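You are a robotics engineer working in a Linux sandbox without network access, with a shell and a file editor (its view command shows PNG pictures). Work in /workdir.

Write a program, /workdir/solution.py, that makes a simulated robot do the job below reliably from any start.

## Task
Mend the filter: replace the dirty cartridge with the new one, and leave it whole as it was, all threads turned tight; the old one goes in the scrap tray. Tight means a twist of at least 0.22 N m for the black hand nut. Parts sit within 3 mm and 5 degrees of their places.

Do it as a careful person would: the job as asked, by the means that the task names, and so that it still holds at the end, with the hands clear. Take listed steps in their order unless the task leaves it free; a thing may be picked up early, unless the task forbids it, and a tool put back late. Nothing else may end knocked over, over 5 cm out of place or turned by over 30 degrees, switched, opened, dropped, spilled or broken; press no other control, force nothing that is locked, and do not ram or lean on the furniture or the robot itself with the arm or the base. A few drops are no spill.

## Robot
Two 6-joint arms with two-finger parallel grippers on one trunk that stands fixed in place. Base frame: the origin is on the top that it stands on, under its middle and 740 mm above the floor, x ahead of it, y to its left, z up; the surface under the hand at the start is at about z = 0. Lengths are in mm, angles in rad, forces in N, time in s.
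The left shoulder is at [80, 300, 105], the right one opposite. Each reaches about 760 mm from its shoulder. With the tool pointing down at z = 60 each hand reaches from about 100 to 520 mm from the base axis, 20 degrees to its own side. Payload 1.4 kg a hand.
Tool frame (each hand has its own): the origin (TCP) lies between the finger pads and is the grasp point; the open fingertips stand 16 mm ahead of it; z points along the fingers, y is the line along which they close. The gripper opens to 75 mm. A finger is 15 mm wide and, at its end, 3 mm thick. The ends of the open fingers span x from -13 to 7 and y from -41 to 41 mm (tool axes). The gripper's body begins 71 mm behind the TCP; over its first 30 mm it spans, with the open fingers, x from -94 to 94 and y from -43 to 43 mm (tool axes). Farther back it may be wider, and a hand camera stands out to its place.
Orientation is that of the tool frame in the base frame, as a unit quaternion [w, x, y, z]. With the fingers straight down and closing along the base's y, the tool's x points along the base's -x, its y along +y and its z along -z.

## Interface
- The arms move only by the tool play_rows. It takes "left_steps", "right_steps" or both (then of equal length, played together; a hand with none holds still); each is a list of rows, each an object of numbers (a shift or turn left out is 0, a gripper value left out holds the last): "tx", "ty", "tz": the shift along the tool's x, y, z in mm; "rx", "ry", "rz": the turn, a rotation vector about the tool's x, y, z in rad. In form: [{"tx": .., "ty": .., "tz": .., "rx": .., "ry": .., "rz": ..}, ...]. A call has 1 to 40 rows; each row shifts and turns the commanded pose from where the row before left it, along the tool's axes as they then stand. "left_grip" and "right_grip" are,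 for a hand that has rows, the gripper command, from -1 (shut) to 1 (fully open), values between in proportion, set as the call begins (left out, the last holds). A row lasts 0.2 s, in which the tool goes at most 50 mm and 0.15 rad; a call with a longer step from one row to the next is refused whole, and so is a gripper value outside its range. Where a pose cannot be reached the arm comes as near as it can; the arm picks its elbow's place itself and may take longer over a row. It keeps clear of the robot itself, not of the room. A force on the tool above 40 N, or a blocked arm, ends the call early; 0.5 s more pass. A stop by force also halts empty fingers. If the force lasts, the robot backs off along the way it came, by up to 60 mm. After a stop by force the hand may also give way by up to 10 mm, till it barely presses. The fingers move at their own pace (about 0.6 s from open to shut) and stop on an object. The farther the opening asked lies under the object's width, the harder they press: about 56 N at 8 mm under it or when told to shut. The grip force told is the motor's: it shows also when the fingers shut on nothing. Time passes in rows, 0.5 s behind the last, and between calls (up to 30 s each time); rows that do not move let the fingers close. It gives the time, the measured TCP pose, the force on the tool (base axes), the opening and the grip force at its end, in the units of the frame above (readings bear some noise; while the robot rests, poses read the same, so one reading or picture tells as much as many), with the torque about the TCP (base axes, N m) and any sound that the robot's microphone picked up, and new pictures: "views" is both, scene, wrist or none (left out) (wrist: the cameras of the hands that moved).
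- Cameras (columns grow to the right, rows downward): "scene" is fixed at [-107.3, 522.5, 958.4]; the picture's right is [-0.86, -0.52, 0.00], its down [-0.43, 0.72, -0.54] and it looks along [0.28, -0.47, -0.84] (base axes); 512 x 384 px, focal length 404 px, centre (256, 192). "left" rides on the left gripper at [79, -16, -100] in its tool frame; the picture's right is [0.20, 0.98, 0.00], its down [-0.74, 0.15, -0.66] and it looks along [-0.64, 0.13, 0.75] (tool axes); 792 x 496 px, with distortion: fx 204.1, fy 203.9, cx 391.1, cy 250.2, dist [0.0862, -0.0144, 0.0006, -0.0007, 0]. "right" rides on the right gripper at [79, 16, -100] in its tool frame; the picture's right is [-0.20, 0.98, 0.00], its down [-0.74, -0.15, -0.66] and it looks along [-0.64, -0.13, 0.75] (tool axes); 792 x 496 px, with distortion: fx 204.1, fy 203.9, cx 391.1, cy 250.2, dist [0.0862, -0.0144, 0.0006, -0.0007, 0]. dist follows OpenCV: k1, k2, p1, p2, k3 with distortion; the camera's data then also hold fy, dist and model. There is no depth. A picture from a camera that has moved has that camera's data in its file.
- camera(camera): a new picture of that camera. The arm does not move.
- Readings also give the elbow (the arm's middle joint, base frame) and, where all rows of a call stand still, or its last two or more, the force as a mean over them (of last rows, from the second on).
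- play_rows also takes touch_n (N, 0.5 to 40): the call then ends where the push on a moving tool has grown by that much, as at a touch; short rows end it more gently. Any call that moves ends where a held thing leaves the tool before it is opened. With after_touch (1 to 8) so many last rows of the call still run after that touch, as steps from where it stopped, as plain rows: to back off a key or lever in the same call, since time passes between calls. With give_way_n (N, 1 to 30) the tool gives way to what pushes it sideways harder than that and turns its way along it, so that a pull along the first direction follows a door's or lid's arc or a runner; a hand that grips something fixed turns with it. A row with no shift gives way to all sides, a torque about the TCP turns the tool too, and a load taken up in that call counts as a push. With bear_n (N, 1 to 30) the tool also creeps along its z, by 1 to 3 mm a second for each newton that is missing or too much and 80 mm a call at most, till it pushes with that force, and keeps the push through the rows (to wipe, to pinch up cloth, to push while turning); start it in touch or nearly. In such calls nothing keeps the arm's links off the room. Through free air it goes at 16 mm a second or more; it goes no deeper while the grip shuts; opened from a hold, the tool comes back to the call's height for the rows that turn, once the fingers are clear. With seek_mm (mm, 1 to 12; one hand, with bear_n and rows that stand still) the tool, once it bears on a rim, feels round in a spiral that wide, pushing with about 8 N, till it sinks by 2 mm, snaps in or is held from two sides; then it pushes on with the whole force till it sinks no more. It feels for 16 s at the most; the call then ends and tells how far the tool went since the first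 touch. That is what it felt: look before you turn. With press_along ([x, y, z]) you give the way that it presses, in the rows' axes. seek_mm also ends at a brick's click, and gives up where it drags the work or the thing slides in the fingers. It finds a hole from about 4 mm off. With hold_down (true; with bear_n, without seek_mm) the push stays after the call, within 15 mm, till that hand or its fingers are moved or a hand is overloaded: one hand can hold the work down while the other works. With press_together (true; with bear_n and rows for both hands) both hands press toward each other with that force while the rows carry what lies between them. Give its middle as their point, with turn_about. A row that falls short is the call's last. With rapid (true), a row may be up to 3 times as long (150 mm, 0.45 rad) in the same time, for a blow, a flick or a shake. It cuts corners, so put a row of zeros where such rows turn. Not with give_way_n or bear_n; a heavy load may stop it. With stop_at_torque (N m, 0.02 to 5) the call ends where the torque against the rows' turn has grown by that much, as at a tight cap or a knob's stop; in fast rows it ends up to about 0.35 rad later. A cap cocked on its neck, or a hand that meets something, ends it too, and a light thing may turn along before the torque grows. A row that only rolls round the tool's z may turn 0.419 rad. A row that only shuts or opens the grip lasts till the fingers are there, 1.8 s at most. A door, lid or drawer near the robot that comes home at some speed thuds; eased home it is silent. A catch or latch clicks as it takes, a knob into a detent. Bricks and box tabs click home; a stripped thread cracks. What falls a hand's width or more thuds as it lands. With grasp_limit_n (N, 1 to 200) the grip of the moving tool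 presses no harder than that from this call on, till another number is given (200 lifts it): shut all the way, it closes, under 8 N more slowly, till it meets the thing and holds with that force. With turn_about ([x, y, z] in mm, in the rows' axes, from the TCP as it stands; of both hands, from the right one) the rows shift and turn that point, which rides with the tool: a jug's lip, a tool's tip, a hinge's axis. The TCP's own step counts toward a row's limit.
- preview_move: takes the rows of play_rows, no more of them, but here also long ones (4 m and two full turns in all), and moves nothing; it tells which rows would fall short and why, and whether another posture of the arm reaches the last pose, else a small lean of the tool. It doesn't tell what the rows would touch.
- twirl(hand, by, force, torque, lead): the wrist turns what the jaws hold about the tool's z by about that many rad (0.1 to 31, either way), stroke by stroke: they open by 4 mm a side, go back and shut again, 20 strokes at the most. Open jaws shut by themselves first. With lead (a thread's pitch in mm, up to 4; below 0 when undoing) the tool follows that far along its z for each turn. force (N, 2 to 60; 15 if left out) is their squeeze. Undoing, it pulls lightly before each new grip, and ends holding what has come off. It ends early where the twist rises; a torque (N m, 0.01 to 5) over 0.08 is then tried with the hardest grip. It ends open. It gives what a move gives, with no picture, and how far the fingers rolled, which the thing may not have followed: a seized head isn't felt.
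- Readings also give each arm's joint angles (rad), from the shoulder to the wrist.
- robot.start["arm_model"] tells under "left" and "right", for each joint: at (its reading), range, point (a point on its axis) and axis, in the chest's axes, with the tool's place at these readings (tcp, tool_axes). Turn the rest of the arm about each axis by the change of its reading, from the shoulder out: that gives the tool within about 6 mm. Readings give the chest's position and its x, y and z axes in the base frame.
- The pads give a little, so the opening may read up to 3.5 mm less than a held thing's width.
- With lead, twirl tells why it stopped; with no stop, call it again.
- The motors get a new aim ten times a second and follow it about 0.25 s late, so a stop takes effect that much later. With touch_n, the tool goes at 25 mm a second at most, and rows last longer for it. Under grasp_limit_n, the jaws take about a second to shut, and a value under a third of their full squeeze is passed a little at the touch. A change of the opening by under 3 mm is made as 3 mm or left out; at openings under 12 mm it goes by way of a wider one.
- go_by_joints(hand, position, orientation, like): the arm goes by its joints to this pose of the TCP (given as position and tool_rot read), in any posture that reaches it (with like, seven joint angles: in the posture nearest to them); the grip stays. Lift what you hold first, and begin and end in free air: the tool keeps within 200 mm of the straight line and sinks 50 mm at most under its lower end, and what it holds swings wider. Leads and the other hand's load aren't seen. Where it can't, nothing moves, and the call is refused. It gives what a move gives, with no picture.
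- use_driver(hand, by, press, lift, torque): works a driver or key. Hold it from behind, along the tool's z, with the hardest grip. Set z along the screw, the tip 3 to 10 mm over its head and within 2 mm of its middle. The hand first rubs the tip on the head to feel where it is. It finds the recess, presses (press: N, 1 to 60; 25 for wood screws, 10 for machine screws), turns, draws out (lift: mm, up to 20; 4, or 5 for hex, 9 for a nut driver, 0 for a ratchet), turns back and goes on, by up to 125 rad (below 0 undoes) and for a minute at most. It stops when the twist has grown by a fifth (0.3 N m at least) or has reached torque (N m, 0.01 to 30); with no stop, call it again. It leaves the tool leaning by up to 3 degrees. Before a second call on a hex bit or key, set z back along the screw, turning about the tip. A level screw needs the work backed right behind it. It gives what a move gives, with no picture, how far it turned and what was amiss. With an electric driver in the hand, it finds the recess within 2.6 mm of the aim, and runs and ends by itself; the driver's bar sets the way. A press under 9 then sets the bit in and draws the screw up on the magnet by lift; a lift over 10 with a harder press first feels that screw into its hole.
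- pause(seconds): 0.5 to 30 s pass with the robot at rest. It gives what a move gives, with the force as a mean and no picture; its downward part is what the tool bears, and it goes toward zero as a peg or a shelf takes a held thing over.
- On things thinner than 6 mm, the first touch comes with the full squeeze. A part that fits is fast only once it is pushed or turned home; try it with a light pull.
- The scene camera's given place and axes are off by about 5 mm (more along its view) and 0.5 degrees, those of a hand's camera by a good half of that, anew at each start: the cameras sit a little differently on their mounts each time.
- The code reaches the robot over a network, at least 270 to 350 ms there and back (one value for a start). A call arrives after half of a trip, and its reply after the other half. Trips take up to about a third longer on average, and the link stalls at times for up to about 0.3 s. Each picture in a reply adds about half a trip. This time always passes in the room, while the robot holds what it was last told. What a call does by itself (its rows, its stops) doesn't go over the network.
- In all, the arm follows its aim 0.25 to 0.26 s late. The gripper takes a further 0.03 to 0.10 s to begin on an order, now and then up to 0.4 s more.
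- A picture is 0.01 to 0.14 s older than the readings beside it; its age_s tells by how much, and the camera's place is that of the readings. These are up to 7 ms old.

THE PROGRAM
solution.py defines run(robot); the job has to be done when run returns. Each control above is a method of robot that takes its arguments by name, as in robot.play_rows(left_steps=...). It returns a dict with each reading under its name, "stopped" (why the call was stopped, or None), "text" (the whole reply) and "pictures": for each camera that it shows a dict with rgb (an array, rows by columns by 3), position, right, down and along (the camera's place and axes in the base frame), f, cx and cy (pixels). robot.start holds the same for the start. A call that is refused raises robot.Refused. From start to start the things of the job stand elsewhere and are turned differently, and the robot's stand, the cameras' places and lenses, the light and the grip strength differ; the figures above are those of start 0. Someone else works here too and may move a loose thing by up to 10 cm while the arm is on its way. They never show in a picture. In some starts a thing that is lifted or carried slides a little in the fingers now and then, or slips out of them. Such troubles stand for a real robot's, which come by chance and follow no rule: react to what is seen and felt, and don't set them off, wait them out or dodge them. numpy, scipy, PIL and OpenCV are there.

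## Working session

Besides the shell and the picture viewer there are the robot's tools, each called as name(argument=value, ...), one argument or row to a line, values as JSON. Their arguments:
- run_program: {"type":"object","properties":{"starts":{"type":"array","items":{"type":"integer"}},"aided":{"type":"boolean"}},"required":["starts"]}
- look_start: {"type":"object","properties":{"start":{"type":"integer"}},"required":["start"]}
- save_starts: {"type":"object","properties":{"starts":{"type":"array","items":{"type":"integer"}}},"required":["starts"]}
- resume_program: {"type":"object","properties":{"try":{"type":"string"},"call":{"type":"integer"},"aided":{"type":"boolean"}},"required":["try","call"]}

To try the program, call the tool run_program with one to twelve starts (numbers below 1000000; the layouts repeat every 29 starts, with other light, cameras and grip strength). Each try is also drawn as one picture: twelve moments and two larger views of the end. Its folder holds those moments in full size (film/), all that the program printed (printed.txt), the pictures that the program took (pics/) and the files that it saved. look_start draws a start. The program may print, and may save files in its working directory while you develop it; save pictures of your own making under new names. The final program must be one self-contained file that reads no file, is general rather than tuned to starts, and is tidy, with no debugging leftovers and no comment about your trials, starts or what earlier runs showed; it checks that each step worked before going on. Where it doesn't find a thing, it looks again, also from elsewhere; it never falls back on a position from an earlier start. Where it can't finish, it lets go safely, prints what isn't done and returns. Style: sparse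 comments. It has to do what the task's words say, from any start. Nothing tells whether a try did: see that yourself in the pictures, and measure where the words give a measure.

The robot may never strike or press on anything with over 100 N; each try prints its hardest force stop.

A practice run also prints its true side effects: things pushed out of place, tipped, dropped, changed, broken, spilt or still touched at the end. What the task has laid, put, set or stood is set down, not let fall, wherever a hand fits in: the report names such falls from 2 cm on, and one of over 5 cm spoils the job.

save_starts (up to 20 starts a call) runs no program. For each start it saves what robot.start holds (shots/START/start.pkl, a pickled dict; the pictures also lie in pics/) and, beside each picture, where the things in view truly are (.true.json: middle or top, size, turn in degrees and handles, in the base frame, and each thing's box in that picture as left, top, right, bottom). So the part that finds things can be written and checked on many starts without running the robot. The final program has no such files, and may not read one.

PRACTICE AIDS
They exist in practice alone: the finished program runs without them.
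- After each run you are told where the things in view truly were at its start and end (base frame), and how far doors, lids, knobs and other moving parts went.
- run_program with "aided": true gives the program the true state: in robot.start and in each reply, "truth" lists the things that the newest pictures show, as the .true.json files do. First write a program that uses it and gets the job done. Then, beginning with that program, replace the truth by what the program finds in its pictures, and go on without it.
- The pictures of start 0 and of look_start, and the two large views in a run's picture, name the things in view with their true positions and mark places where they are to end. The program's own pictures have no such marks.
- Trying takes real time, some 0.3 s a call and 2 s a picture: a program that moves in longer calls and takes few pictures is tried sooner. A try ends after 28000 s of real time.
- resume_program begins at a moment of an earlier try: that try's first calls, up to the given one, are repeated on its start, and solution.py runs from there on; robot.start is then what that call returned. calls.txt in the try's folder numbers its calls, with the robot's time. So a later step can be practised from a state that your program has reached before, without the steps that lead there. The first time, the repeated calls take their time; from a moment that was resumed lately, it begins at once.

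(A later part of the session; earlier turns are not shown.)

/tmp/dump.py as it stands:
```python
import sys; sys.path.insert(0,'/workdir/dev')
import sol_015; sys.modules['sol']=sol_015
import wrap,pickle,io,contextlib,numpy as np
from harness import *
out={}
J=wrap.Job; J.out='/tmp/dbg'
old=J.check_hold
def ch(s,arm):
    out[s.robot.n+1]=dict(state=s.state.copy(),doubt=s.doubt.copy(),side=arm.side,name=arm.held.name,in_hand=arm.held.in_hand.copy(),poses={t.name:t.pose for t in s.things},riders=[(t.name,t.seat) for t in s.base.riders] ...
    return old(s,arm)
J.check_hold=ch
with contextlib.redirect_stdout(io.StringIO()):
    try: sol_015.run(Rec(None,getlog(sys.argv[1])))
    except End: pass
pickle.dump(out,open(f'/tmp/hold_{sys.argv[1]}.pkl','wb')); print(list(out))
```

run_program(
  starts=[205,208,210,212,214,217,219,221,224,225,226,228],
  aided=true,
)

```text
start 205: the program ran to its end; ended at 1033 s after 401 calls; force stops 0; side effects: none; picture: runs/024_start205/film.png
truly, at the start (base frame, mm): water filter base middle [174.0, 33.0, 76.0], turned -97.0 degrees; cartridge middle [193.0, -189.0, 45.0], turned -170.0 degrees; clear filter housing middle [152.0, -1.0, 87.0], turned -97.0 degrees; black hand nut middle [152.0, -1.0, 153.0], turned -97.0 degrees; scrap top [255.0, 430.0, 4.0], turned -90.0 degrees; scrap tray middle [255.0, 430.0, 15.0], turned -90.0 degrees; leaflet middle [561.0, 61.0, 133.0], turned -103.0 degrees
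truly, at the end (base frame, mm): water filter base middle [174.0, 32.0, 76.0], turned -96.0 degrees; clear filter housing middle [152.0, -3.0, 87.0], turned -95.0 degrees; black hand nut middle [152.0, -3.0, 152.0], turned -111.0 degrees; dirty cartridge middle [252.0, 430.0, 49.0], turned 11.0 degrees; scrap top [255.0, 430.0, 4.0], turned -90.0 degrees; scrap tray middle [255.0, 430.0, 15.0], turned -90.0 degrees
The nut is tight at about 0.46 N m
The filter is mended.

start 208: the program ran to its end; ended at 495 s after 212 calls; force stops 0; side effects: none; picture: runs/024_start208/film.png
truly, at the start (base frame, mm): water filter base middle [179.0, 30.0, 76.0], turned -73.0 degrees; cartridge middle [244.0, -187.0, 45.0], turned 80.0 degrees; clear filter housing middle [173.0, -10.0, 87.0], turned -73.0 degrees; black hand nut middle [173.0, -10.0, 153.0], turned -73.0 degrees; scrap top [255.0, 430.0, 4.0], turned -90.0 degrees; scrap tray middle [255.0, 430.0, 15.0], turned -90.0 degrees; leaflet middle [492.0, -24.0, 133.0], turned -91.0 degrees
truly, at the end (base frame, mm): water filter base middle [179.0, 30.0, 76.0], turned -73.0 degrees; cartridge middle [244.0, -187.0, 45.0], turned 80.0 degrees; clear filter housing middle [177.0, -13.0, 94.0], turned -65.0 degrees; black hand nut middle [319.0, -323.0, 9.0], turned 169.0 degrees; scrap top [255.0, 430.0, 4.0], turned -90.0 degrees; scrap tray middle [255.0, 430.0, 15.0], turned -90.0 degrees
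ousing: it is not seen where it stood
Setback with the housing: it is not seen where it stood
Setback with the housing: it is not seen where it stood
Setback with the housing: it is not seen where it stood
Setback with the housing: it is not seen where it stood
Setback with the housing: it is not seen where it stood
Setback with the housing: it is not seen where it stood
Setback with the housing: it is not seen where it stood
Setback with the housing: it is not seen where it stood
Setback with the housing: it is not seen where it stood
Setback with the housing: it is not seen where it stood
Setback with the housing: it is not seen where it stood
Setback with the housing: it is not seen where it stood
Gave up, as there were too many setbacks with the housing. Not done: take off the housing, put the dirty cartridge in the tray, fit the new cartridge, put the housing back, tighten the nut.

start 210: the program ran to its end; ended at 1021 s after 397 calls; force stops 0; side effects: none; picture: runs/024_start210/film.png
truly, at the start (base frame, mm): water filter base middle [273.0, -30.0, 76.0], turned -92.0 degrees; cartridge middle [254.0, -387.0, 45.0], turned -38.0 degrees; clear filter housing middle [255.0, -67.0, 87.0], turned -92.0 degrees; black hand nut middle [255.0, -67.0, 153.0], turned -92.0 degrees; dirty cartridge middle [255.0, -67.0, 75.0], turned -92.0 degrees; scrap top [255.0, 230.0, 4.0], turned -90.0 degrees; leaflet middle [528.0, -179.0, 133.0], turned -84.0 degrees; scrap tray middle [255.0, 230.0, 15.0], turned -90.0 degrees
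truly, at the end (base frame, mm): water filter base middle [270.0, -31.0, 76.0], turned -90.0 degrees; cartridge middle [254.0, -68.0, 75.0], turned 50.0 degrees; clear filter housing middle [254.0, -69.0, 87.0], turned -89.0 degrees; black hand nut middle [253.0, -69.0, 152.0], turned -105.0 degrees; dirty cartridge middle [242.0, 234.0, 49.0], turned -34.0 degrees; scrap tray middle [255.0, 230.0, 15.0], turned -90.0 degrees; leaflet middle [528.0, -179.0, 133.0], turned -84.0 degrees
The nut is tight at about 0.42 N m
The filter is mended.

start 212: the program ran to its end; ended at 1004 s after 407 calls; force stops 0; side effects: none; picture: runs/024_start212/film.png
truly, at the start (base frame, mm): water filter base middle [214.0, 30.0, 76.0], turned -8.0 degrees; cartridge middle [172.0, -141.0, 45.0], turned 115.0 degrees; clear filter housing middle [249.0, 8.0, 87.0], turned -8.0 degrees; black hand nut middle [249.0, 8.0, 153.0], turned -8.0 degrees; dirty cartridge middle [249.0, 8.0, 75.0], turned -8.0 degrees; scrap top [255.0, 430.0, 4.0], turned -90.0 degrees; scrap tray middle [255.0, 430.0, 15.0], turned -90.0 degrees; leaflet middle [538.0, 49.0, 133.0], turned -86.0 degrees
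truly, at the end (base frame, mm): water filter base middle [214.0, 30.0, 76.0], turned -8.0 degrees; cartridge middle [249.0, 8.0, 75.0], turned 153.0 degrees; clear filter housing middle [249.0, 8.0, 87.0], turned -11.0 degrees; black hand nut middle [249.0, 8.0, 152.0], turned -13.0 degrees; scrap tray middle [255.0, 430.0, 15.0], turned -90.0 degrees
The nut is tight at about 0.42 N m
The filter is mended.

start 214: the program ran to its end; ended at 1093 s after 438 calls; force stops 0; side effects: none; picture: runs/024_start214/film.png
truly, at the start (base frame, mm): water filter base middle [241.0, 12.0, 76.0], turned -104.0 degrees; cartridge middle [213.0, -174.0, 45.0], turned 91.0 degrees; clear filter housing middle [215.0, -19.0, 87.0], turned -104.0 degrees; black hand nut middle [215.0, -19.0, 153.0], turned -104.0 degrees; scrap top [255.0, 330.0, 4.0], turned -90.0 degrees; scrap tray middle [255.0, 330.0, 15.0], turned -90.0 degrees; leaflet middle [518.0, -155.0, 133.0], turned -98.0 degrees
truly, at the end (base frame, mm): water filter base middle [240.0, 12.0, 76.0], turned -103.0 degrees; clear filter housing middle [216.0, -20.0, 87.0], turned -104.0 degrees; black hand nut middle [215.0, -20.0, 152.0], turned -133.0 degrees; dirty cartridge middle [258.0, 335.0, 49.0], turned 4.0 degrees; scrap top [255.0, 330.0, 4.0], turned -90.0 degrees; scrap tray middle [255.0, 330.0, 15.0], turned -90.0 degrees; leaflet middle [518.0, -155.0, 133.0], turned -98.0 degrees
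Setback with the housing: the housing left the fingers
Setback with the nut: the nut left the fingers
The nut is tight at about 0.44 N m
The filter is mended.

start 217: the program ran to its end; ended at 1042 s after 396 calls; force stops 0; side effects: none; picture: runs/024_start217/film.png
truly, at the start (base frame, mm): water filter base middle [239.0, -57.0, 76.0], turned -45.0 degrees; cartridge middle [323.0, -245.0, 45.0], turned -174.0 degrees; clear filter housing middle [253.0, -95.0, 87.0], turned -45.0 degrees; black hand nut middle [253.0, -95.0, 153.0], turned -45.0 degrees; dirty cartridge middle [253.0, -95.0, 75.0], turned -45.0 degrees; scrap top [255.0, 430.0, 4.0], turned -90.0 degrees; scrap tray middle [255.0, 430.0, 15.0], turned -90.0 degrees; leaflet middle [502.0, -51.0, 133.0], turned -89.0 degrees
truly, at the end (base frame, mm): water filter base middle [237.0, -61.0, 76.0], turned -41.0 degrees; cartridge middle [254.0, -98.0, 75.0], turned -140.0 degrees; clear filter housing middle [253.0, -98.0, 87.0], turned -41.0 degrees; black hand nut middle [253.0, -98.0, 152.0], turned -74.0 degrees; dirty cartridge middle [253.0, 436.0, 49.0], turned 38.0 degrees; scrap top [255.0, 430.0, 4.0], turned -90.0 degrees; scrap tray middle [255.0, 430.0, 15.0], turned -90.0 degrees
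The nut is tight at about 0.55 N m
The filter is mended.

start 219: the program ran to its end; ended at 994 s after 381 calls; force stops 0; side effects: none; picture: runs/024_start219/film.png
truly, at the start (base frame, mm): water filter base middle [276.0, 85.0, 76.0], turned -96.0 degrees; cartridge middle [277.0, -355.0, 45.0], turned 45.0 degrees; clear filter housing middle [255.0, 49.0, 87.0], turned -96.0 degrees; black hand nut middle [255.0, 49.0, 153.0], turned -96.0 degrees; scrap tray middle [255.0, 330.0, 15.0], turned -90.0 degrees; leaflet middle [535.0, -155.0, 133.0], turned -96.0 degrees
truly, at the end (base frame, mm): water filter base middle [276.0, 85.0, 76.0], turned -96.0 degrees; cartridge middle [255.0, 49.0, 75.0], turned 121.0 degrees; clear filter housing middle [255.0, 49.0, 87.0], turned -97.0 degrees; black hand nut middle [255.0, 50.0, 152.0], turned -107.0 degrees; dirty cartridge middle [253.0, 336.0, 49.0], turned -20.0 degrees; scrap tray middle [255.0, 330.0, 15.0], turned -90.0 degrees; leaflet middle [535.0, -155.0, 133.0], turned -96.0 degrees
The nut is tight at about 0.43 N m
The filter is mended.

start 221: the program ran to its end; ended at 1042 s after 415 calls; force stops 0; side effects: none; picture: runs/024_start221/film.png
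truly, at the start (base frame, mm): water filter base middle [190.0, 46.0, 76.0], turned -45.0 degrees; cartridge middle [277.0, -203.0, 45.0], turned 179.0 degrees; clear filter housing middle [204.0, 7.0, 87.0], turned -45.0 degrees; black hand nut middle [204.0, 7.0, 153.0], turned -45.0 degrees; dirty cartridge middle [204.0, 7.0, 75.0], turned -45.0 degrees; scrap top [255.0, 430.0, 4.0], turned -90.0 degrees; scrap tray middle [255.0, 430.0, 15.0], turned -90.0 degrees; leaflet middle [465.0, -88.0, 133.0], turned -98.0 degrees
truly, at the end (base frame, mm): water filter base middle [190.0, 46.0, 76.0], turned -45.0 degrees; cartridge middle [204.0, 7.0, 75.0], turned -143.0 degrees; clear filter housing middle [204.0, 7.0, 87.0], turned -48.0 degrees; black hand nut middle [204.0, 7.0, 152.0], turned -65.0 degrees; dirty cartridge middle [253.0, 434.0, 49.0], turned 23.0 degrees; scrap tray middle [255.0, 430.0, 15.0], turned -90.0 degrees; leaflet middle [465.0, -88.0, 133.0], turned -98.0 degrees
Setback with the housing: the housing left the fingers
The nut is tight at about 0.47 N m
The filter is mended.

start 224: the program ran to its end; ended at 1045 s after 382 calls; force stops 0; side effects: none; picture: runs/024_start224/film.png
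truly, at the start (base frame, mm): water filter base middle [207.0, 50.0, 76.0], turned -130.0 degrees; cartridge middle [138.0, -184.0, 45.0], turned 99.0 degrees; clear filter housing middle [170.0, 32.0, 87.0], turned -130.0 degrees; black hand nut middle [170.0, 32.0, 153.0], turned -130.0 degrees; dirty cartridge middle [170.0, 32.0, 75.0], turned -130.0 degrees; scrap top [255.0, 330.0, 4.0], turned -90.0 degrees; scrap tray middle [255.0, 330.0, 15.0], turned -90.0 degrees; leaflet middle [526.0, -91.0, 133.0], turned -74.0 degrees
truly, at the end (base frame, mm): water filter base middle [207.0, 50.0, 76.0], turned -130.0 degrees; cartridge middle [171.0, 32.0, 75.0], turned 156.0 degrees; clear filter housing middle [170.0, 32.0, 87.0], turned -129.0 degrees; black hand nut middle [170.0, 33.0, 152.0], turned -40.0 degrees; dirty cartridge middle [253.0, 333.0, 49.0], turned -37.0 degrees; scrap tray middle [255.0, 330.0, 15.0], turned -90.0 degrees; leaflet middle [526.0, -91.0, 133.0], turned -74.0 degrees
The nut is tight at about 0.46 N m
The filter is mended.

start 225: the program ran to its end; ended at 990 s after 381 calls; force stops 0; side effects: none; picture: runs/024_start225/film.png
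truly, at the start (base frame, mm): water filter base middle [175.0, 104.0, 76.0], turned -91.0 degrees; cartridge middle [151.0, -158.0, 45.0], turned -165.0 degrees; clear filter housing middle [157.0, 67.0, 87.0], turned -91.0 degrees; black hand nut middle [157.0, 67.0, 153.0], turned -91.0 degrees; dirty cartridge middle [157.0, 67.0, 75.0], turned -91.0 degrees; scrap top [255.0, 430.0, 4.0], turned -90.0 degrees; scrap tray middle [255.0, 430.0, 15.0], turned -90.0 degrees; leaflet middle [575.0, 97.0, 133.0], turned -101.0 degrees
truly, at the end (base frame, mm): water filter base middle [175.0, 104.0, 76.0], turned -92.0 degrees; cartridge middle [157.0, 67.0, 75.0], turned -105.0 degrees; clear filter housing middle [157.0, 67.0, 87.0], turned -92.0 degrees; black hand nut middle [157.0, 67.0, 152.0], turned -113.0 degrees; dirty cartridge middle [252.0, 433.0, 49.0], turned 10.0 degrees; scrap top [255.0, 430.0, 4.0], turned -90.0 degrees; scrap tray middle [255.0, 430.0, 15.0], turned -90.0 degrees
The nut is tight at about 0.43 N m
The filter is mended.

start 226: the program ran to its end; ended at 1019 s after 392 calls; force stops 0; side effects: none; picture: runs/024_start226/film.png
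truly, at the start (base frame, mm): water filter base middle [196.0, -9.0, 76.0], turned -50.0 degrees; cartridge middle [232.0, -329.0, 45.0], turned 120.0 degrees; clear filter housing middle [206.0, -49.0, 87.0], turned -50.0 degrees; black hand nut middle [206.0, -49.0, 153.0], turned -50.0 degrees; dirty cartridge middle [206.0, -49.0, 75.0], turned -50.0 degrees; scrap top [205.0, 230.0, 4.0], turned -90.0 degrees; leaflet middle [445.0, -108.0, 133.0], turned -87.0 degrees; scrap tray middle [205.0, 230.0, 15.0], turned -90.0 degrees
truly, at the end (base frame, mm): water filter base middle [195.0, -10.0, 76.0], turned -49.0 degrees; clear filter housing middle [206.0, -50.0, 87.0], turned -48.0 degrees; black hand nut middle [206.0, -49.0, 152.0], turned -60.0 degrees; dirty cartridge middle [207.0, 238.0, 49.0], turned 7.0 degrees; scrap top [205.0, 230.0, 4.0], turned -90.0 degrees; scrap tray middle [205.0, 230.0, 15.0], turned -90.0 degrees; leaflet middle [445.0, -108.0, 133.0], turned -87.0 degrees
The nut is tight at about 0.50 N m
The filter is mended.

start 228: the program ran to its end; ended at 1150 s after 411 calls; force stops 0; side effects: none; picture: runs/024_start228/film.png
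truly, at the start (base frame, mm): water filter base middle [186.0, 113.0, 76.0], turned -73.0 degrees; cartridge middle [231.0, -141.0, 45.0], turned -107.0 degrees; clear filter housing middle [180.0, 72.0, 87.0], turned -73.0 degrees; black hand nut middle [180.0, 72.0, 153.0], turned -73.0 degrees; dirty cartridge middle [180.0, 72.0, 75.0], turned -73.0 degrees; scrap top [205.0, 380.0, 4.0], turned -90.0 degrees; scrap tray middle [205.0, 380.0, 15.0], turned -90.0 degrees; leaflet middle [455.0, -44.0, 133.0], turned -103.0 degrees
truly, at the end (base frame, mm): water filter base middle [186.0, 113.0, 76.0], turned -74.0 degrees; cartridge middle [181.0, 73.0, 75.0], turned -75.0 degrees; clear filter housing middle [180.0, 73.0, 87.0], turned -76.0 degrees; black hand nut middle [180.0, 73.0, 152.0], turned -19.0 degrees; dirty cartridge middle [201.0, 382.0, 49.0], turned 48.0 degrees; scrap tray middle [205.0, 380.0, 15.0], turned -90.0 degrees; leaflet middle [455.0, -44.0, 133.0], turned -103.0 degrees
Setback with the housing: the housing left the fingers
The nut is tight at about 0.45 N m
The filter is mended.
```

```bash
cd /workdir; n=$(grep -n "STEP take off the housing" runs/024_start208/log.txt | cut -d: -f1); sed -n "$n,+52p" runs/024_start208/log.txt | cut -c1-230
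```

```text
==== STEP take off the housing call 136
take housing pitch 0 True right [175. -12.  30.] tilt 35.0 turn 0.0 merit 42 spout 73
137 t376 r 27 {'grip': 1.0} p [174.3 -17.1 199.5] h0.00 F [-0.9 -2.5 -1.2] M [-0.01  0.03  0.04] w 74.7 0.1 
138   see filter n 139 match 0.91 med 0.32 surprise 2 at [175.  -10.    0.4] tilt [ 0. -0.] truth [173.0, -10.0, 87.0] 30.0 0 
139 t380 r 10 {'touch_n': 10} p [173.2 -14.1 152.2] h0.00 F [0.  1.5 1.6] M [-0.06  0.04  0.01] w 74.7 0.2 
140 t382 r 2  p [173.6 -15.3 149.4] h0.00 F [0.2 1.6 1.3] M [-0.04 -0.02  0.02] w 74.7 0.0 
141   see filter n 186 match 0.92 med 0.27 surprise 2 at [175.4 -10.2   0.4] tilt [-0.1 -0.1] truth [173.0, -10.0, 87.0] 30.0 0 
142 t385 r 2 {'grasp_limit_n': 45, 'grip': -1.0} p [173.4 -15.5 149.2] h-0.00 F [-0.2  1.5  1.4] M [0.01 0.03 0.  ] w 40.9 42.7 
143 t387 r 4  p [172.6 -16.3 167.4] h-0.00 F [ 0.1 -1.3 -4.8] M [0.05 0.01 0.02] w 40.9 42.4 
hold 0.87 0.88 [ 2.79 -0.    0.49 -0.   -0.   -0.  ]
144   see housing n 110 match 0.99 med 0.14 surprise 1 at [174.6 -11.9  49.3] tilt [-0.1  0. ] truth [172.0, -12.0, 105.0] 48.0 0 
145 t389 r 2  p [174.  -15.4 168.2] h-0.00 F [-0.9 -1.4 -3.5] M [ 0.01 -0.01  0.04] w 40.9 42.6 
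146 t392 r 14  p [175.2 -12.1 239.1] h-0.00 F [-0.9 -0.8 -3. ] M [ 0.01  0.01 -0.02] w 0.0 41.6 stopped in row 8 (right hand): the held thing left the tool; the commanded pose is now the measured one
147 t394 r 2  p [175.1 -12.  239.3] h-0.00 F [-0.3 -0.5 -1. ] M [-0.01 -0.01  0.01] w 0.0 41.8 
Setback with the housing: the housing left the fingers
148 t395 r 2 {'grip': 1.0} p [174.8 -11.9 239.3] h-0.00 F [0.2 0.8 0.3] M [-0.01  0.02  0.02] w 75.0 0.1 
149 t396 r 1  p [174.8 -11.9 239.3] h-0.00 F [ 0.5 -0.6  0.1] M [-0.03  0.02  0.04] w 75.0 0.1 
150   see filter n 20 match 0.90 med 0.15 surprise 4 at [175.1 -10.5  -0.9] tilt [-0.  0.] truth [177.0, -13.0, 94.0] 32.0 6 
150   see housing n 91 match 0.97 med 0.24 surprise 41 at [180.7 -13.   38.2] tilt [-4.1  1.6] truth [177.0, -13.0, 94.0] 32.0 6 
take housing pitch 0 True right [175. -10.  38.] tilt 35.0 turn -0.0 merit 42 spout 72
151 t400 r 4 {'grip': 1.0} p [173.4 -16.1 198.3] h-0.01 F [0.4 1.4 1.5] M [-0.05  0.02 -0.03] w 75.0 0.1 
152   see filter n 118 match 0.52 med 0.52 surprise 3 at [173.6  -9.9  -0.6] tilt [ 0.  -0.2] truth [177.0, -13.0, 94.0] 32.0 6 FAIL
152   see filter n 118 match 0.51 med 0.51 surprise 3 at [173.6  -9.9  -0.6] tilt [ 0.  -0.2] truth [177.0, -13.0, 94.0] 32.0 6 FAIL
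search filter [(0.67, [173.0, -12.0], 0, 0)]
152   see filter n 119 match 0.52 med 0.55 surprise 3 at [173.6 -10.   -0.6] tilt [ 0.  -0.2] truth [177.0, -13.0, 94.0] 32.0 6 FAIL
Setback with the housing: it is not seen where it stood
153 t403 r 2 {'grip': 1.0} p [173.4 -16.2 198.2] h-0.01 F [-0.5  1.6  1.4] M [-0.05 -0.03 -0.03] w 75.0 0.0 
154 t404 r 1  p [173.8 -15.  200.8] h-0.01 F [-0.1 -1.2 -2.3] M [-0.02 -0.02 -0.04] w 75.0 0.2 
take housing pitch 0 True right [175. -10.  38.] tilt 35.0 turn -0.0 merit 42 spout 72
155 t406 r 3 {'grip': 1.0} p [173.1 -13.8 201.1] h0.00 F [ 0.4 -2.3 -1.4] M [ 0.04 -0.01 -0.03] w 75.0 0.0 
156   see filter n 117 match 0.54 med 0.56 surprise 3 at [172.3  -9.8  -0.6] tilt [-0.  -0.1] truth [177.0, -13.0, 94.0] 32.0 6 FAIL
156   see filter n 117 match 0.53 med 0.57 surprise 3 at [172.3  -9.8  -0.6] tilt [-0.  -0.1] truth [177.0, -13.0, 94.0] 32.0 6 FAIL
search filter [(0.66, [171.0, -12.0], 0, 0)]
156   see filter n 117 match 0.53 med 0.52 surprise 2 at [172.2 -10.   -0.6] tilt [-0.  -0.1] truth [177.0, -13.0, 94.0] 32.0 6 FAIL
Setback with the housing: it is not seen where it stood
157 t409 r 2 {'grip': 1.0} p [173.1 -13.7 201.3] h0.00 F [-1.1 -1.2 -1. ] M [ 0.04 -0.01 -0.05] w 75.0 0.2 
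158 t410 r 1  p [173.1 -13.7 201.3] h0.00 F [-0.2 -2.  -1.7] M [0.02 0.   0.01] w 75.0 0.1 
take housing pitch 0 True right [175. -10.  38.] tilt 35.0 turn -0.0 merit 42 spout 72
159 t411 r 3 {'grip': 1.0} p [174.1 -15.8 199.9] h0.00 F [0.9 2.6 1.4] M [ 0.02 -0.01 -0.04] w 75.0 0.0 
160   see filter n 121 match 0.52 med 0.60 surprise 3 at [173.1 -10.3  -0.7] tilt [-0.  -0.1] truth [177.0, -13.0, 94.0] 32.0 6 FAIL
160   see filter n 121 match 0.52 med 0.61 surprise 3 at [173.1 -10.3  -0.7] tilt [-0.  -0.1] truth [177.0, -13.0, 94.0] 32.0 6 FAIL
search filter [(0.71, [172.0, -12.0], 0, 0)]
160   see filter n 121 match 0.50 med 0.57 surprise 2 at [173.  -10.4  -0.6] tilt [-0.  -0.1] truth [177.0, -13.0, 94.0] 32.0 6 FAIL
Setback with the housing: it is not seen where it stood
161 t415 r 2 {'grip': 1.0} p [174.  -15.8 199.8] h0.00 F [0.7 2.1 1.7] M [ 0.    0.   -0.01] w 75.0 0.0 
162 t416 r 1  p [174.  -15.8 199.8] h0.00 F [0.2 1.7 1.4] M [-0.01 -0.03  0.03] w 75.0 0.2 
take housing pitch 0 True right [175. -10.  38.] tilt 35.0 turn -0.0 merit 42 spout 72
163 t418 r 3 {'grip': 1.0} p [173.1 -15.7 199.9] h0.00 F [ 0.5  0.5 -1.2] M [0.02 0.   0.01] w 75.0 0.2 
164   see filter n 121 match 0.52 med 0.64 surprise 3 at [172.7  -9.8  -0.5] tilt [ 0.  -0.2] truth [177.0, -13.0, 94.0] 32.0 6 FAIL
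164   see filter n 121 match 0.52 med 0.64 surprise 3 at [172.7  -9.8  -0.6] tilt [ 0.  -0.2] truth [177.0, -13.0, 94.0] 32.0 6 FAIL
search filter [(0.7, [172.0, -11.0], 0, 0)]
164   see filter n 121 match 0.51 med 0.64 surprise 2 at [172.7  -9.9  -0.5] tilt [ 0.  -0.2] truth [177.0, -13.0, 94.0] 32.0 6 FAIL
Setback with the housing: it is not seen where it stood
```

```bash
cd /workdir; for s in 214 221 228; do echo "== $s"; grep -B3 -A9 "left the tool" runs/024_start$s/log.txt | grep -v "grip': 1.0\| [lr] [12]  p" | sed 's/F \[.*\] w/w/; s/; the commanded.*one//' | cut -c1-150; done; grep -h "^thread" runs/024_*/log.txt | cut -c1-22 | tr '\n' ';'; grep -c FAIL runs/024_*/log.txt | tr '\n' ' '
```

```text
== 214
284 t693 r 2 {'grasp_limit_n': 30, 'grip': -1.0} p [ 266.1 -320.5   19.9] h-0.01 w 34.3 26.3 
285 t695 r 4  p [ 266.7 -320.    39.1] h-0.01 w 14.3 0.0 stopped in row 4 (right hand): the held thing left the tool
Setback with the nut: the nut left the fingers
288 t703 r 21  p [ 267.5 -319.   198.7] h-0.01 w 74.9 0.0 
289 t705 r 6  p [ 221.7 -368.   201.7] h-0.01 w 74.9 0.1 
search nut [(0.75, [269.0, -320.0], 0, 0), (0.6, [264.0, -327.0], 79, 1), (0.73, [270.0, -320.0], 0, 2)]
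290   see nut n 47 match 1.00 med 0.17 surprise 6 at [ 271.5 -319.7   -3.7] tilt [ 0. -0.] truth [270.0, -315.0, 9.0] 0.0 0 
take nut pitch 0 True right [ 271. -320.   -4.] tilt 22.0 turn -0.0 merit 41 spout 42
== 221
145   see filter n 192 match 0.97 med 0.27 surprise 3 at [207.3   5.7   0.4] tilt [-0.2  0.1] truth [204.0, 7.0, 87.0] 30.0 0 
146 t392 l 2 {'grasp_limit_n': 45, 'grip': -1.0} p [204.2  10.6 149. ] h0.00 w 40.3 50.2 
147 t394 l 4  p [205.4   9.9 170.2] h-0.00 w 0.0 38.6 stopped in row 4 (left hand): the held thing left the tool
Setback with the housing: the housing left the fingers
150 t399 l 4  p [205.3   9.2 199.3] h-0.00 w 74.6 0.0 
151   see filter n 37 match 1.00 med 0.12 surprise 5 at [206.7   5.6  -0.9] tilt [-0. -0.] truth [204.0, 7.0, 87.0] 30.0 0 
151   see housing n 99 match 0.95 med 0.16 surprise 0 at [206.9   5.8  30.6] tilt [-0.4  0.3] truth [204.0, 7.0, 87.0] 30.0 0 
take housing pitch 0 True left [207.   6.  31.] tilt 35.0 turn -0.0 merit 42 spout 100
153   see filter n 137 match 0.93 med 0.16 surprise 4 at [206.3   5.9  -0.7] tilt [-0.1  0.2] truth [204.0, 7.0, 87.0] 30.0 0 
== 228
thread 0 0 153.3171221;thread 2.5 2 152.01038;thread 0 0 153.5432816;thread 2.5 2 152.04426;thread 0 0 151.1762364;thread 0 0 152.2483123;thread 0 0 151.9957258;thread 2.5 2 153.29473;thread 0 0 151.8555648;thread 0 0 153.1959490;thread 2.5 2 152.00578;thread 0 0 151.8705387;thread 0 0 152.4232850;thread 0 0 151.7621543;thread 0 0 151.5372339;runs/024_start205/log.txt:2 runs/024_start208/log.txt:45 runs/024_start210/log.txt:3 runs/024_start212/log.txt:2 runs/024_start214/log.txt:3 runs/024_start217/log.txt:5 runs/024_start219/log.txt:0 runs/024_start221/log.txt:0 runs/024_start224/log.txt:2 runs/024_start225/log.txt:0 runs/024_start226/log.txt:3 runs/024_start228/log.txt:6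 
```

```bash
cd /workdir; cat dev/mont.py dev/tv.py dev/dump.py; ls runs/024_start208/dbg | sed -n 30,42p
```

```text
import sys,glob,cv2,numpy as np
run=sys.argv[1]; n=int(sys.argv[2]); fs=[]
for a in sys.argv[3:]:
    fs+=sorted(glob.glob(f'/workdir/runs/{run}*/dbg/{int(a):03d}_*')) if a.isdigit() else sorted(glob.glob(f'/workdir/runs/{run}*/dbg/*{a}*'))
ims=[cv2.resize(cv2.imread(f),(1800//n if n>3 else 520,)*2) for f in fs]
ims+=[np.zeros_like(ims[0])]*(-len(ims)%n)
cv2.imwrite('/tmp/z.png',np.vstack([np.hstack(ims[i:i+n]) for i in range(0,len(ims),n)]))
"""offline vision regression: python tv.py op run..."""
import wrap,pickle,sys,time,io,contextlib
from wrap import *
op=sys.argv[1]; name=os.environ.get('NAME'); Job.out='/workdir/runs/tmp/dbg'
def load(L,d):
    r=Rec(None,L); r.n=d['n']-1; j=Job(r); j.state,j.doubt=d['state'].copy(),d['doubt']; r.truths=d['truths']
    T={t.name:t for t in j.things}
    for k,a in enumerate(j.arms): a.errors=j.state[15*k:15*k+15]
    for t in j.things: t.__dict__.update(d['things'][t.name])
    j.base.riders=[T[k] for k in d['riders']]
    arm=[a for a in j.arms if a.side==d['side']][0]
    if d['held']: t=T[d['held']]; t.arm=arm; arm.held=t
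    return j,T,arm
for run in sys.argv[2:]:
    L=getlog(run)
    for d in pickle.load(open(f'/tmp/cases_{run}.pkl','rb')):
        if d['op']!=op or (name and name not in (d['thing'],d['held'])): continue
        j,T,arm=load(L,d); f=io.StringIO(); t0=time.time()
        with contextlib.redirect_stdout(f):
            if op=='check_hold': res=j.check_hold(arm)
            if op=='sight': res=j.sight(arm,T[d['thing']])
            if op=='level_on_rod': res=j.level_on_rod(arm,T[d['thing']],d['guess'])
            if op=='see_tray': res=j.see_tray(j.picture(arm))
        out=f.getvalue().strip().split('\n')
        if op=='see_tray': print(run,d['n'],d['held'],d['result'],res,out[-1],d['truths'].get('scrap tray',{}).get('centre'))
        elif op=='check_hold':
            print(run[4:],d['result'],res,out[0][:14],'|',out[-1])
        else: print(run[4:],d['result'] and round(float(d['result']),1),res and round(float(res),1),out[-1])
"""python dump.py RUN : replays RUN with the code it ran with and stores the state before each look"""
import sys,importlib; sys.path.insert(0,'/workdir/dev')
S=importlib.import_module('sol_'+sys.argv[1][:3]); sys.modules['sol']=S
import wrap,pickle,io,contextlib,numpy as np
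from harness import *
out=[]
J=wrap.Job; J.out='/tmp/dbg'; depth=[0]
J.debug=lambda *a:None
def hook(op):
    old=getattr(J,op)
    def f(s,*a):
        view=[x for x in a if isinstance(x,S.View)]
        arm=[x for x in a if isinstance(x,S.Arm)]; arm=arm[0] if arm else s.busy
        th=[x for x in a if isinstance(x,S.Thing)]
        d=dict(op=op,n=s.robot.n+(not view),state=s.state.copy(),doubt=s.doubt.copy(),side=arm.side,thing=th[0].name if th else None,held=arm.held and arm.held.name,step=6-len(s.steps),
               things={t.name:dict(pose=t.pose,in_hand=t.in_hand,taken=t.taken,seat=t.seat,floor=t.floor,pitch=t.pitch,tumbled=t.tumbled) for t in s.things},riders=[t.name for t in s.base.riders],guess=a[-1] if op=='level_on_rod' else None,tray=s.tray,bare=s.bare.copy() if op=='sight' else None)
        depth[0]+=1
        try: r=old(s,*a)
        finally: depth[0]-=1
        d['result']=r; d['after']={t.name:dict(pose=t.pose,in_hand=t.in_hand) for t in s.things}; d['truths']=dict(s.robot.truths)
        if not depth[0]: out.append(d)
        return r
    setattr(J,op,f)
for op in ('check_hold','sight','level_on_rod','see_tray'): hook(op)
with contextlib.redirect_stdout(io.StringIO()):
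    try: S.run(Rec(None,getlog(sys.argv[1]),int(sys.argv[2]) if sys.argv[2:] else None))
    except End: pass
pickle.dump(out,open(f'/tmp/cases_{sys.argv[1]}.pkl','wb')); print(sys.argv[1],len(out))
120_nut.jpg
123_nut.jpg
128_nut.jpg
136_nut.jpg
138_filter.jpg
141_filter.jpg
144_housing.jpg
150_filter.jpg
150_housing.jpg
152_filter.jpg
156_filter.jpg
160_filter.jpg
164_filter.jpg
```

```bash
cd /workdir; grep -B12 -A14 "Setback" runs/024_start228/log.txt | sed 's/; the commanded.*one//' | cut -c1-200; for s in 205 210 212 214 217 224 226 228; do echo "== $s"; grep FAIL runs/024_start$s/log.txt | cut -c1-150; done
```

```text
226   see housing n 116 match 0.97 med 0.29 surprise 6 at [172.9 589.5   0.4] tilt [ 0.5 -0.2] truth [173.0, 584.0, 57.0] 0.0 0 
227 t600 l 8 {'touch_n': 10} p [171.2 585.3 122.5] h-0.00 F [-0.1  0.8  2.4] M [-0.05 -0.02 -0.05] w 74.9 0.0 
228 t601 l 2  p [171.2 584.5 120.1] h-0.00 F [-0.5  1.2  1.6] M [-0.06  0.03 -0.03] w 74.9 0.1 
229   see housing n 135 match 0.96 med 0.28 surprise 10 at [173.9 588.9   0.3] tilt [ 0.7 -0.3] truth [173.0, 584.0, 57.0] 0.0 0 
230 t604 l 2  p [171.1 584.2 119. ] h-0.00 F [0.1 1.8 1.6] M [-0.02 -0.02 -0.01] w 74.9 0.0 
231 t606 l 2 {'grasp_limit_n': 45, 'grip': -1.0} p [171.7 585.9 119.8] h0.00 F [ 0.4 -1.   0.5] M [0.06 0.01 0.06] w 40.2 40.7 
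232 t608 l 4  p [171.4 584.8 137.6] h0.00 F [ 0.2  0.6 -0.9] M [ 0.03 -0.01  0.04] w 33.6 0.2 
hold 0.01 0.33 [  4.24   0.02 -15.88  -0.     0.     0.  ]
233   see housing n 1 match 0.00 med 0.00 surprise 0 at [174.2 589.7  19.4] tilt [-0.  -0.1] truth [176.0, 578.0, 57.0] 0.0 0 FAIL
233   see housing n 123 match 0.73 med 0.39 surprise 5 at [174.1 578.2   0.8] tilt [1.7 3.4] truth [176.0, 578.0, 57.0] 0.0 0 
234 t618 l 40  p [242.2 180.1 306.1] h-0.00 F [ 0.7 -0.3  2.5] M [-0.02  0.02  0.05] w 0.0 21.0 
235 t620 l 8  p [199.9 165.7 306.4] h-0.02 F [-1.2  1.4 -2.2] M [-0.03  0.    0.01] w 0.0 21.5 
Setback with the housing: the housing left the fingers
236 t622 l 2 {'grip': 1.0} p [199.5 166.5 305.5] h-0.02 F [ 0.  -0.6  1.4] M [ 0.02 -0.01  0.04] w 74.9 0.2 
237 t623 l 1  p [199.5 166.5 305.5] h-0.02 F [ 0.9 -0.4  0.5] M [-0.02  0.02 -0.01] w 74.9 0.0 
238 t628 l 18  p [138.5 143.2 200.8] h-0.00 F [ 0.5 -0.8  0.6] M [-0.02  0.01 -0.02] w 74.9 0.1 
search housing [(0.29, [273.0, -64.0], 0, 0), (0.45, [253.0, 8.0], 173, 1)]
240 t641 l 16  p [221.9 232.  199.5] h-0.00 F [0.7 0.4 0.7] M [-0.01 -0.04 -0.03] w 74.9 0.0 
search housing [(0.26, [344.0, 152.0], 0, 0), (0.34, [250.0, -2.0], 163, 1)]
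242 t654 l 15  p [180.4  61.2 199.8] h0.01 F [-0.8  1.8 -1.5] M [0.02 0.02 0.06] w 74.9 0.1 
search housing [(0.32, [289.0, -91.0], 0, 0), (0.5, [246.0, 9.0], 133, 1)]
243   see housing n 1 match 0.00 med 0.00 surprise 0 at [245.5   9.4   0. ] tilt [0. 0.] truth [176.0, 578.0, 57.0] 0.0 0 FAIL
244 t665 l 14  p [310.  193.  199.7] h-0.00 F [-0.3  0.2  0.1] M [ 0.02 -0.02  0.02] w 74.9 0.0 
search housing [(0.25, [367.0, 141.0], 0, 0), (0.32, [344.0, 149.0], -65, 1)]
246 t676 l 18  p [247.9 416.4 213.8] h0.00 F [-1.7 -1.3 -1.5] M [ 0.02 -0.04 -0.01] w 74.9 0.1 
247 t683 r 26  p [181.9 -59.4 200.6] h-0.00 F [1.4 1.5 0.6] M [0.02 0.01 0.04] w 74.9 0.1 
search housing [(0.46, [352.0, 49.0], 0, 0), (0.19, [33.0, 67.0], -120, 1)]
== 205
193   see new cartridge n 1 match 0.00 med 0.00 surprise 0 at [ 184.5 -188.     2.5] tilt [ 0.1 -0. ] truth [204.0, -264.0, 45.0] 0.0 0 FAIL
193   see new cartridge n 1 match 0.00 med 0.00 surprise 0 at [ 209.2 -181.2   -2.3] tilt [ 0.2 -0.1] truth [204.0, -264.0, 45.0] 0.0 0 FAIL
== 210
239   see filter n 1 match 0.00 med 0.00 surprise 0 at [258.7 -69.2   0. ] tilt [0. 0.] truth [255.0, -72.0, 225.0] 168.0 1 FAIL
239   see filter n 1 match 0.00 med 0.00 surprise 0 at [258.7 -69.2   0. ] tilt [0. 0.] truth [255.0, -72.0, 225.0] 168.0 1 FAIL
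239   see filter n 1 match 0.00 med 0.00 surprise 0 at [257.8 -67.3   0. ] tilt [0. 0.] truth [255.0, -72.0, 225.0] 168.0 1 FAIL
== 212
245   see filter n 1 match 0.00 med 0.00 surprise 0 at [250.2   8.7   0. ] tilt [0. 0.] truth [251.0, 11.0, 225.0] 168.0 0 FAIL
245   see filter n 1 match 0.00 med 0.00 surprise 0 at [250.2   8.7   0. ] tilt [0. 0.] truth [251.0, 11.0, 225.0] 168.0 0 FAIL
== 214
256   see filter n 1 match 0.00 med 0.00 surprise 0 at [218.2 -19.5   0. ] tilt [0. 0.] truth [215.0, -22.0, 224.0] 167.0 1 FAIL
256   see filter n 1 match 0.00 med 0.00 surprise 0 at [218.2 -19.5   0. ] tilt [0. 0.] truth [215.0, -22.0, 224.0] 167.0 1 FAIL
256   see filter n 1 match 0.00 med 0.00 surprise 0 at [217.8 -18.5  -0. ] tilt [-0.  0.] truth [215.0, -22.0, 224.0] 167.0 1 FAIL
== 217
6   see fingers n 40 match 0.47 med 0.29 surprise 2 at [224.1 -51.8 210.4] tilt [22.8 -9.8] FAIL
8   see fingers n 42 match 0.43 med 0.34 surprise 1 at [243.7 -43.9 209.4] tilt [ -5.8 -24.3] FAIL
12   see fingers n 39 match 0.47 med 0.21 surprise 2 at [243.5 -61.4 201.2] tilt [  9.6 -18.6] FAIL
234   see filter n 1 match 0.00 med 0.00 surprise 0 at [256.8 -94.4   0. ] tilt [0. 0.] truth [252.0, -103.0, 223.0] 165.0 1 FAIL
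234   see filter n 1 match 0.00 med 0.00 surprise 0 at [256.8 -94.4   0. ] tilt [0. 0.] truth [252.0, -103.0, 223.0] 165.0 1 FAIL
== 224
239   see filter n 1 match 0.00 med 0.00 surprise 0 at [171.3  32.8   0. ] tilt [0. 0.] truth [170.0, 41.0, 223.0] 165.0 1 FAIL
239   see filter n 1 match 0.00 med 0.00 surprise 0 at [171.3  32.8   0. ] tilt [0. 0.] truth [170.0, 41.0, 223.0] 165.0 1 FAIL
== 226
239   see filter n 1 match 0.00 med 0.00 surprise 0 at [211.4 -50.1   0. ] tilt [0. 0.] truth [206.0, -52.0, 224.0] 166.0 1 FAIL
239   see filter n 1 match 0.00 med 0.00 surprise 0 at [211.4 -50.1   0. ] tilt [0. 0.] truth [206.0, -52.0, 224.0] 166.0 1 FAIL
239   see filter n 1 match 0.00 med 0.00 surprise 0 at [209.6 -48.2   0. ] tilt [0. 0.] truth [206.0, -52.0, 224.0] 166.0 1 FAIL
== 228
233   see housing n 1 match 0.00 med 0.00 surprise 0 at [174.2 589.7  19.4] tilt [-0.  -0.1] truth [176.0, 578.0, 57.0] 0.0 0 FAIL
243   see housing n 1 match 0.00 med 0.00 surprise 0 at [245.5   9.4   0. ] tilt [0. 0.] truth [176.0, 578.0, 57.0] 0.0 0 FAIL
248   see housing n 25 match 0.36 med 0.79 surprise 3 at [346.   43.8   2.4] tilt [ 0.  -0.1] truth [176.0, 578.0, 57.0] 0.0 0 FAIL
266   see filter n 1 match 0.00 med 0.00 surprise 0 at [183.4  77.1   0. ] tilt [0. 0.] truth [179.0, 80.0, 223.0] 165.0 1 FAIL
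266   see filter n 1 match 0.00 med 0.00 surprise 0 at [183.4  77.1   0. ] tilt [0. 0.] truth [179.0, 80.0, 223.0] 165.0 1 FAIL
266   see filter n 1 match 0.00 med 0.00 surprise 0 at [181.5  75.2   0. ] tilt [0. 0.] truth [179.0, 80.0, 223.0] 165.0 1 FAIL
```

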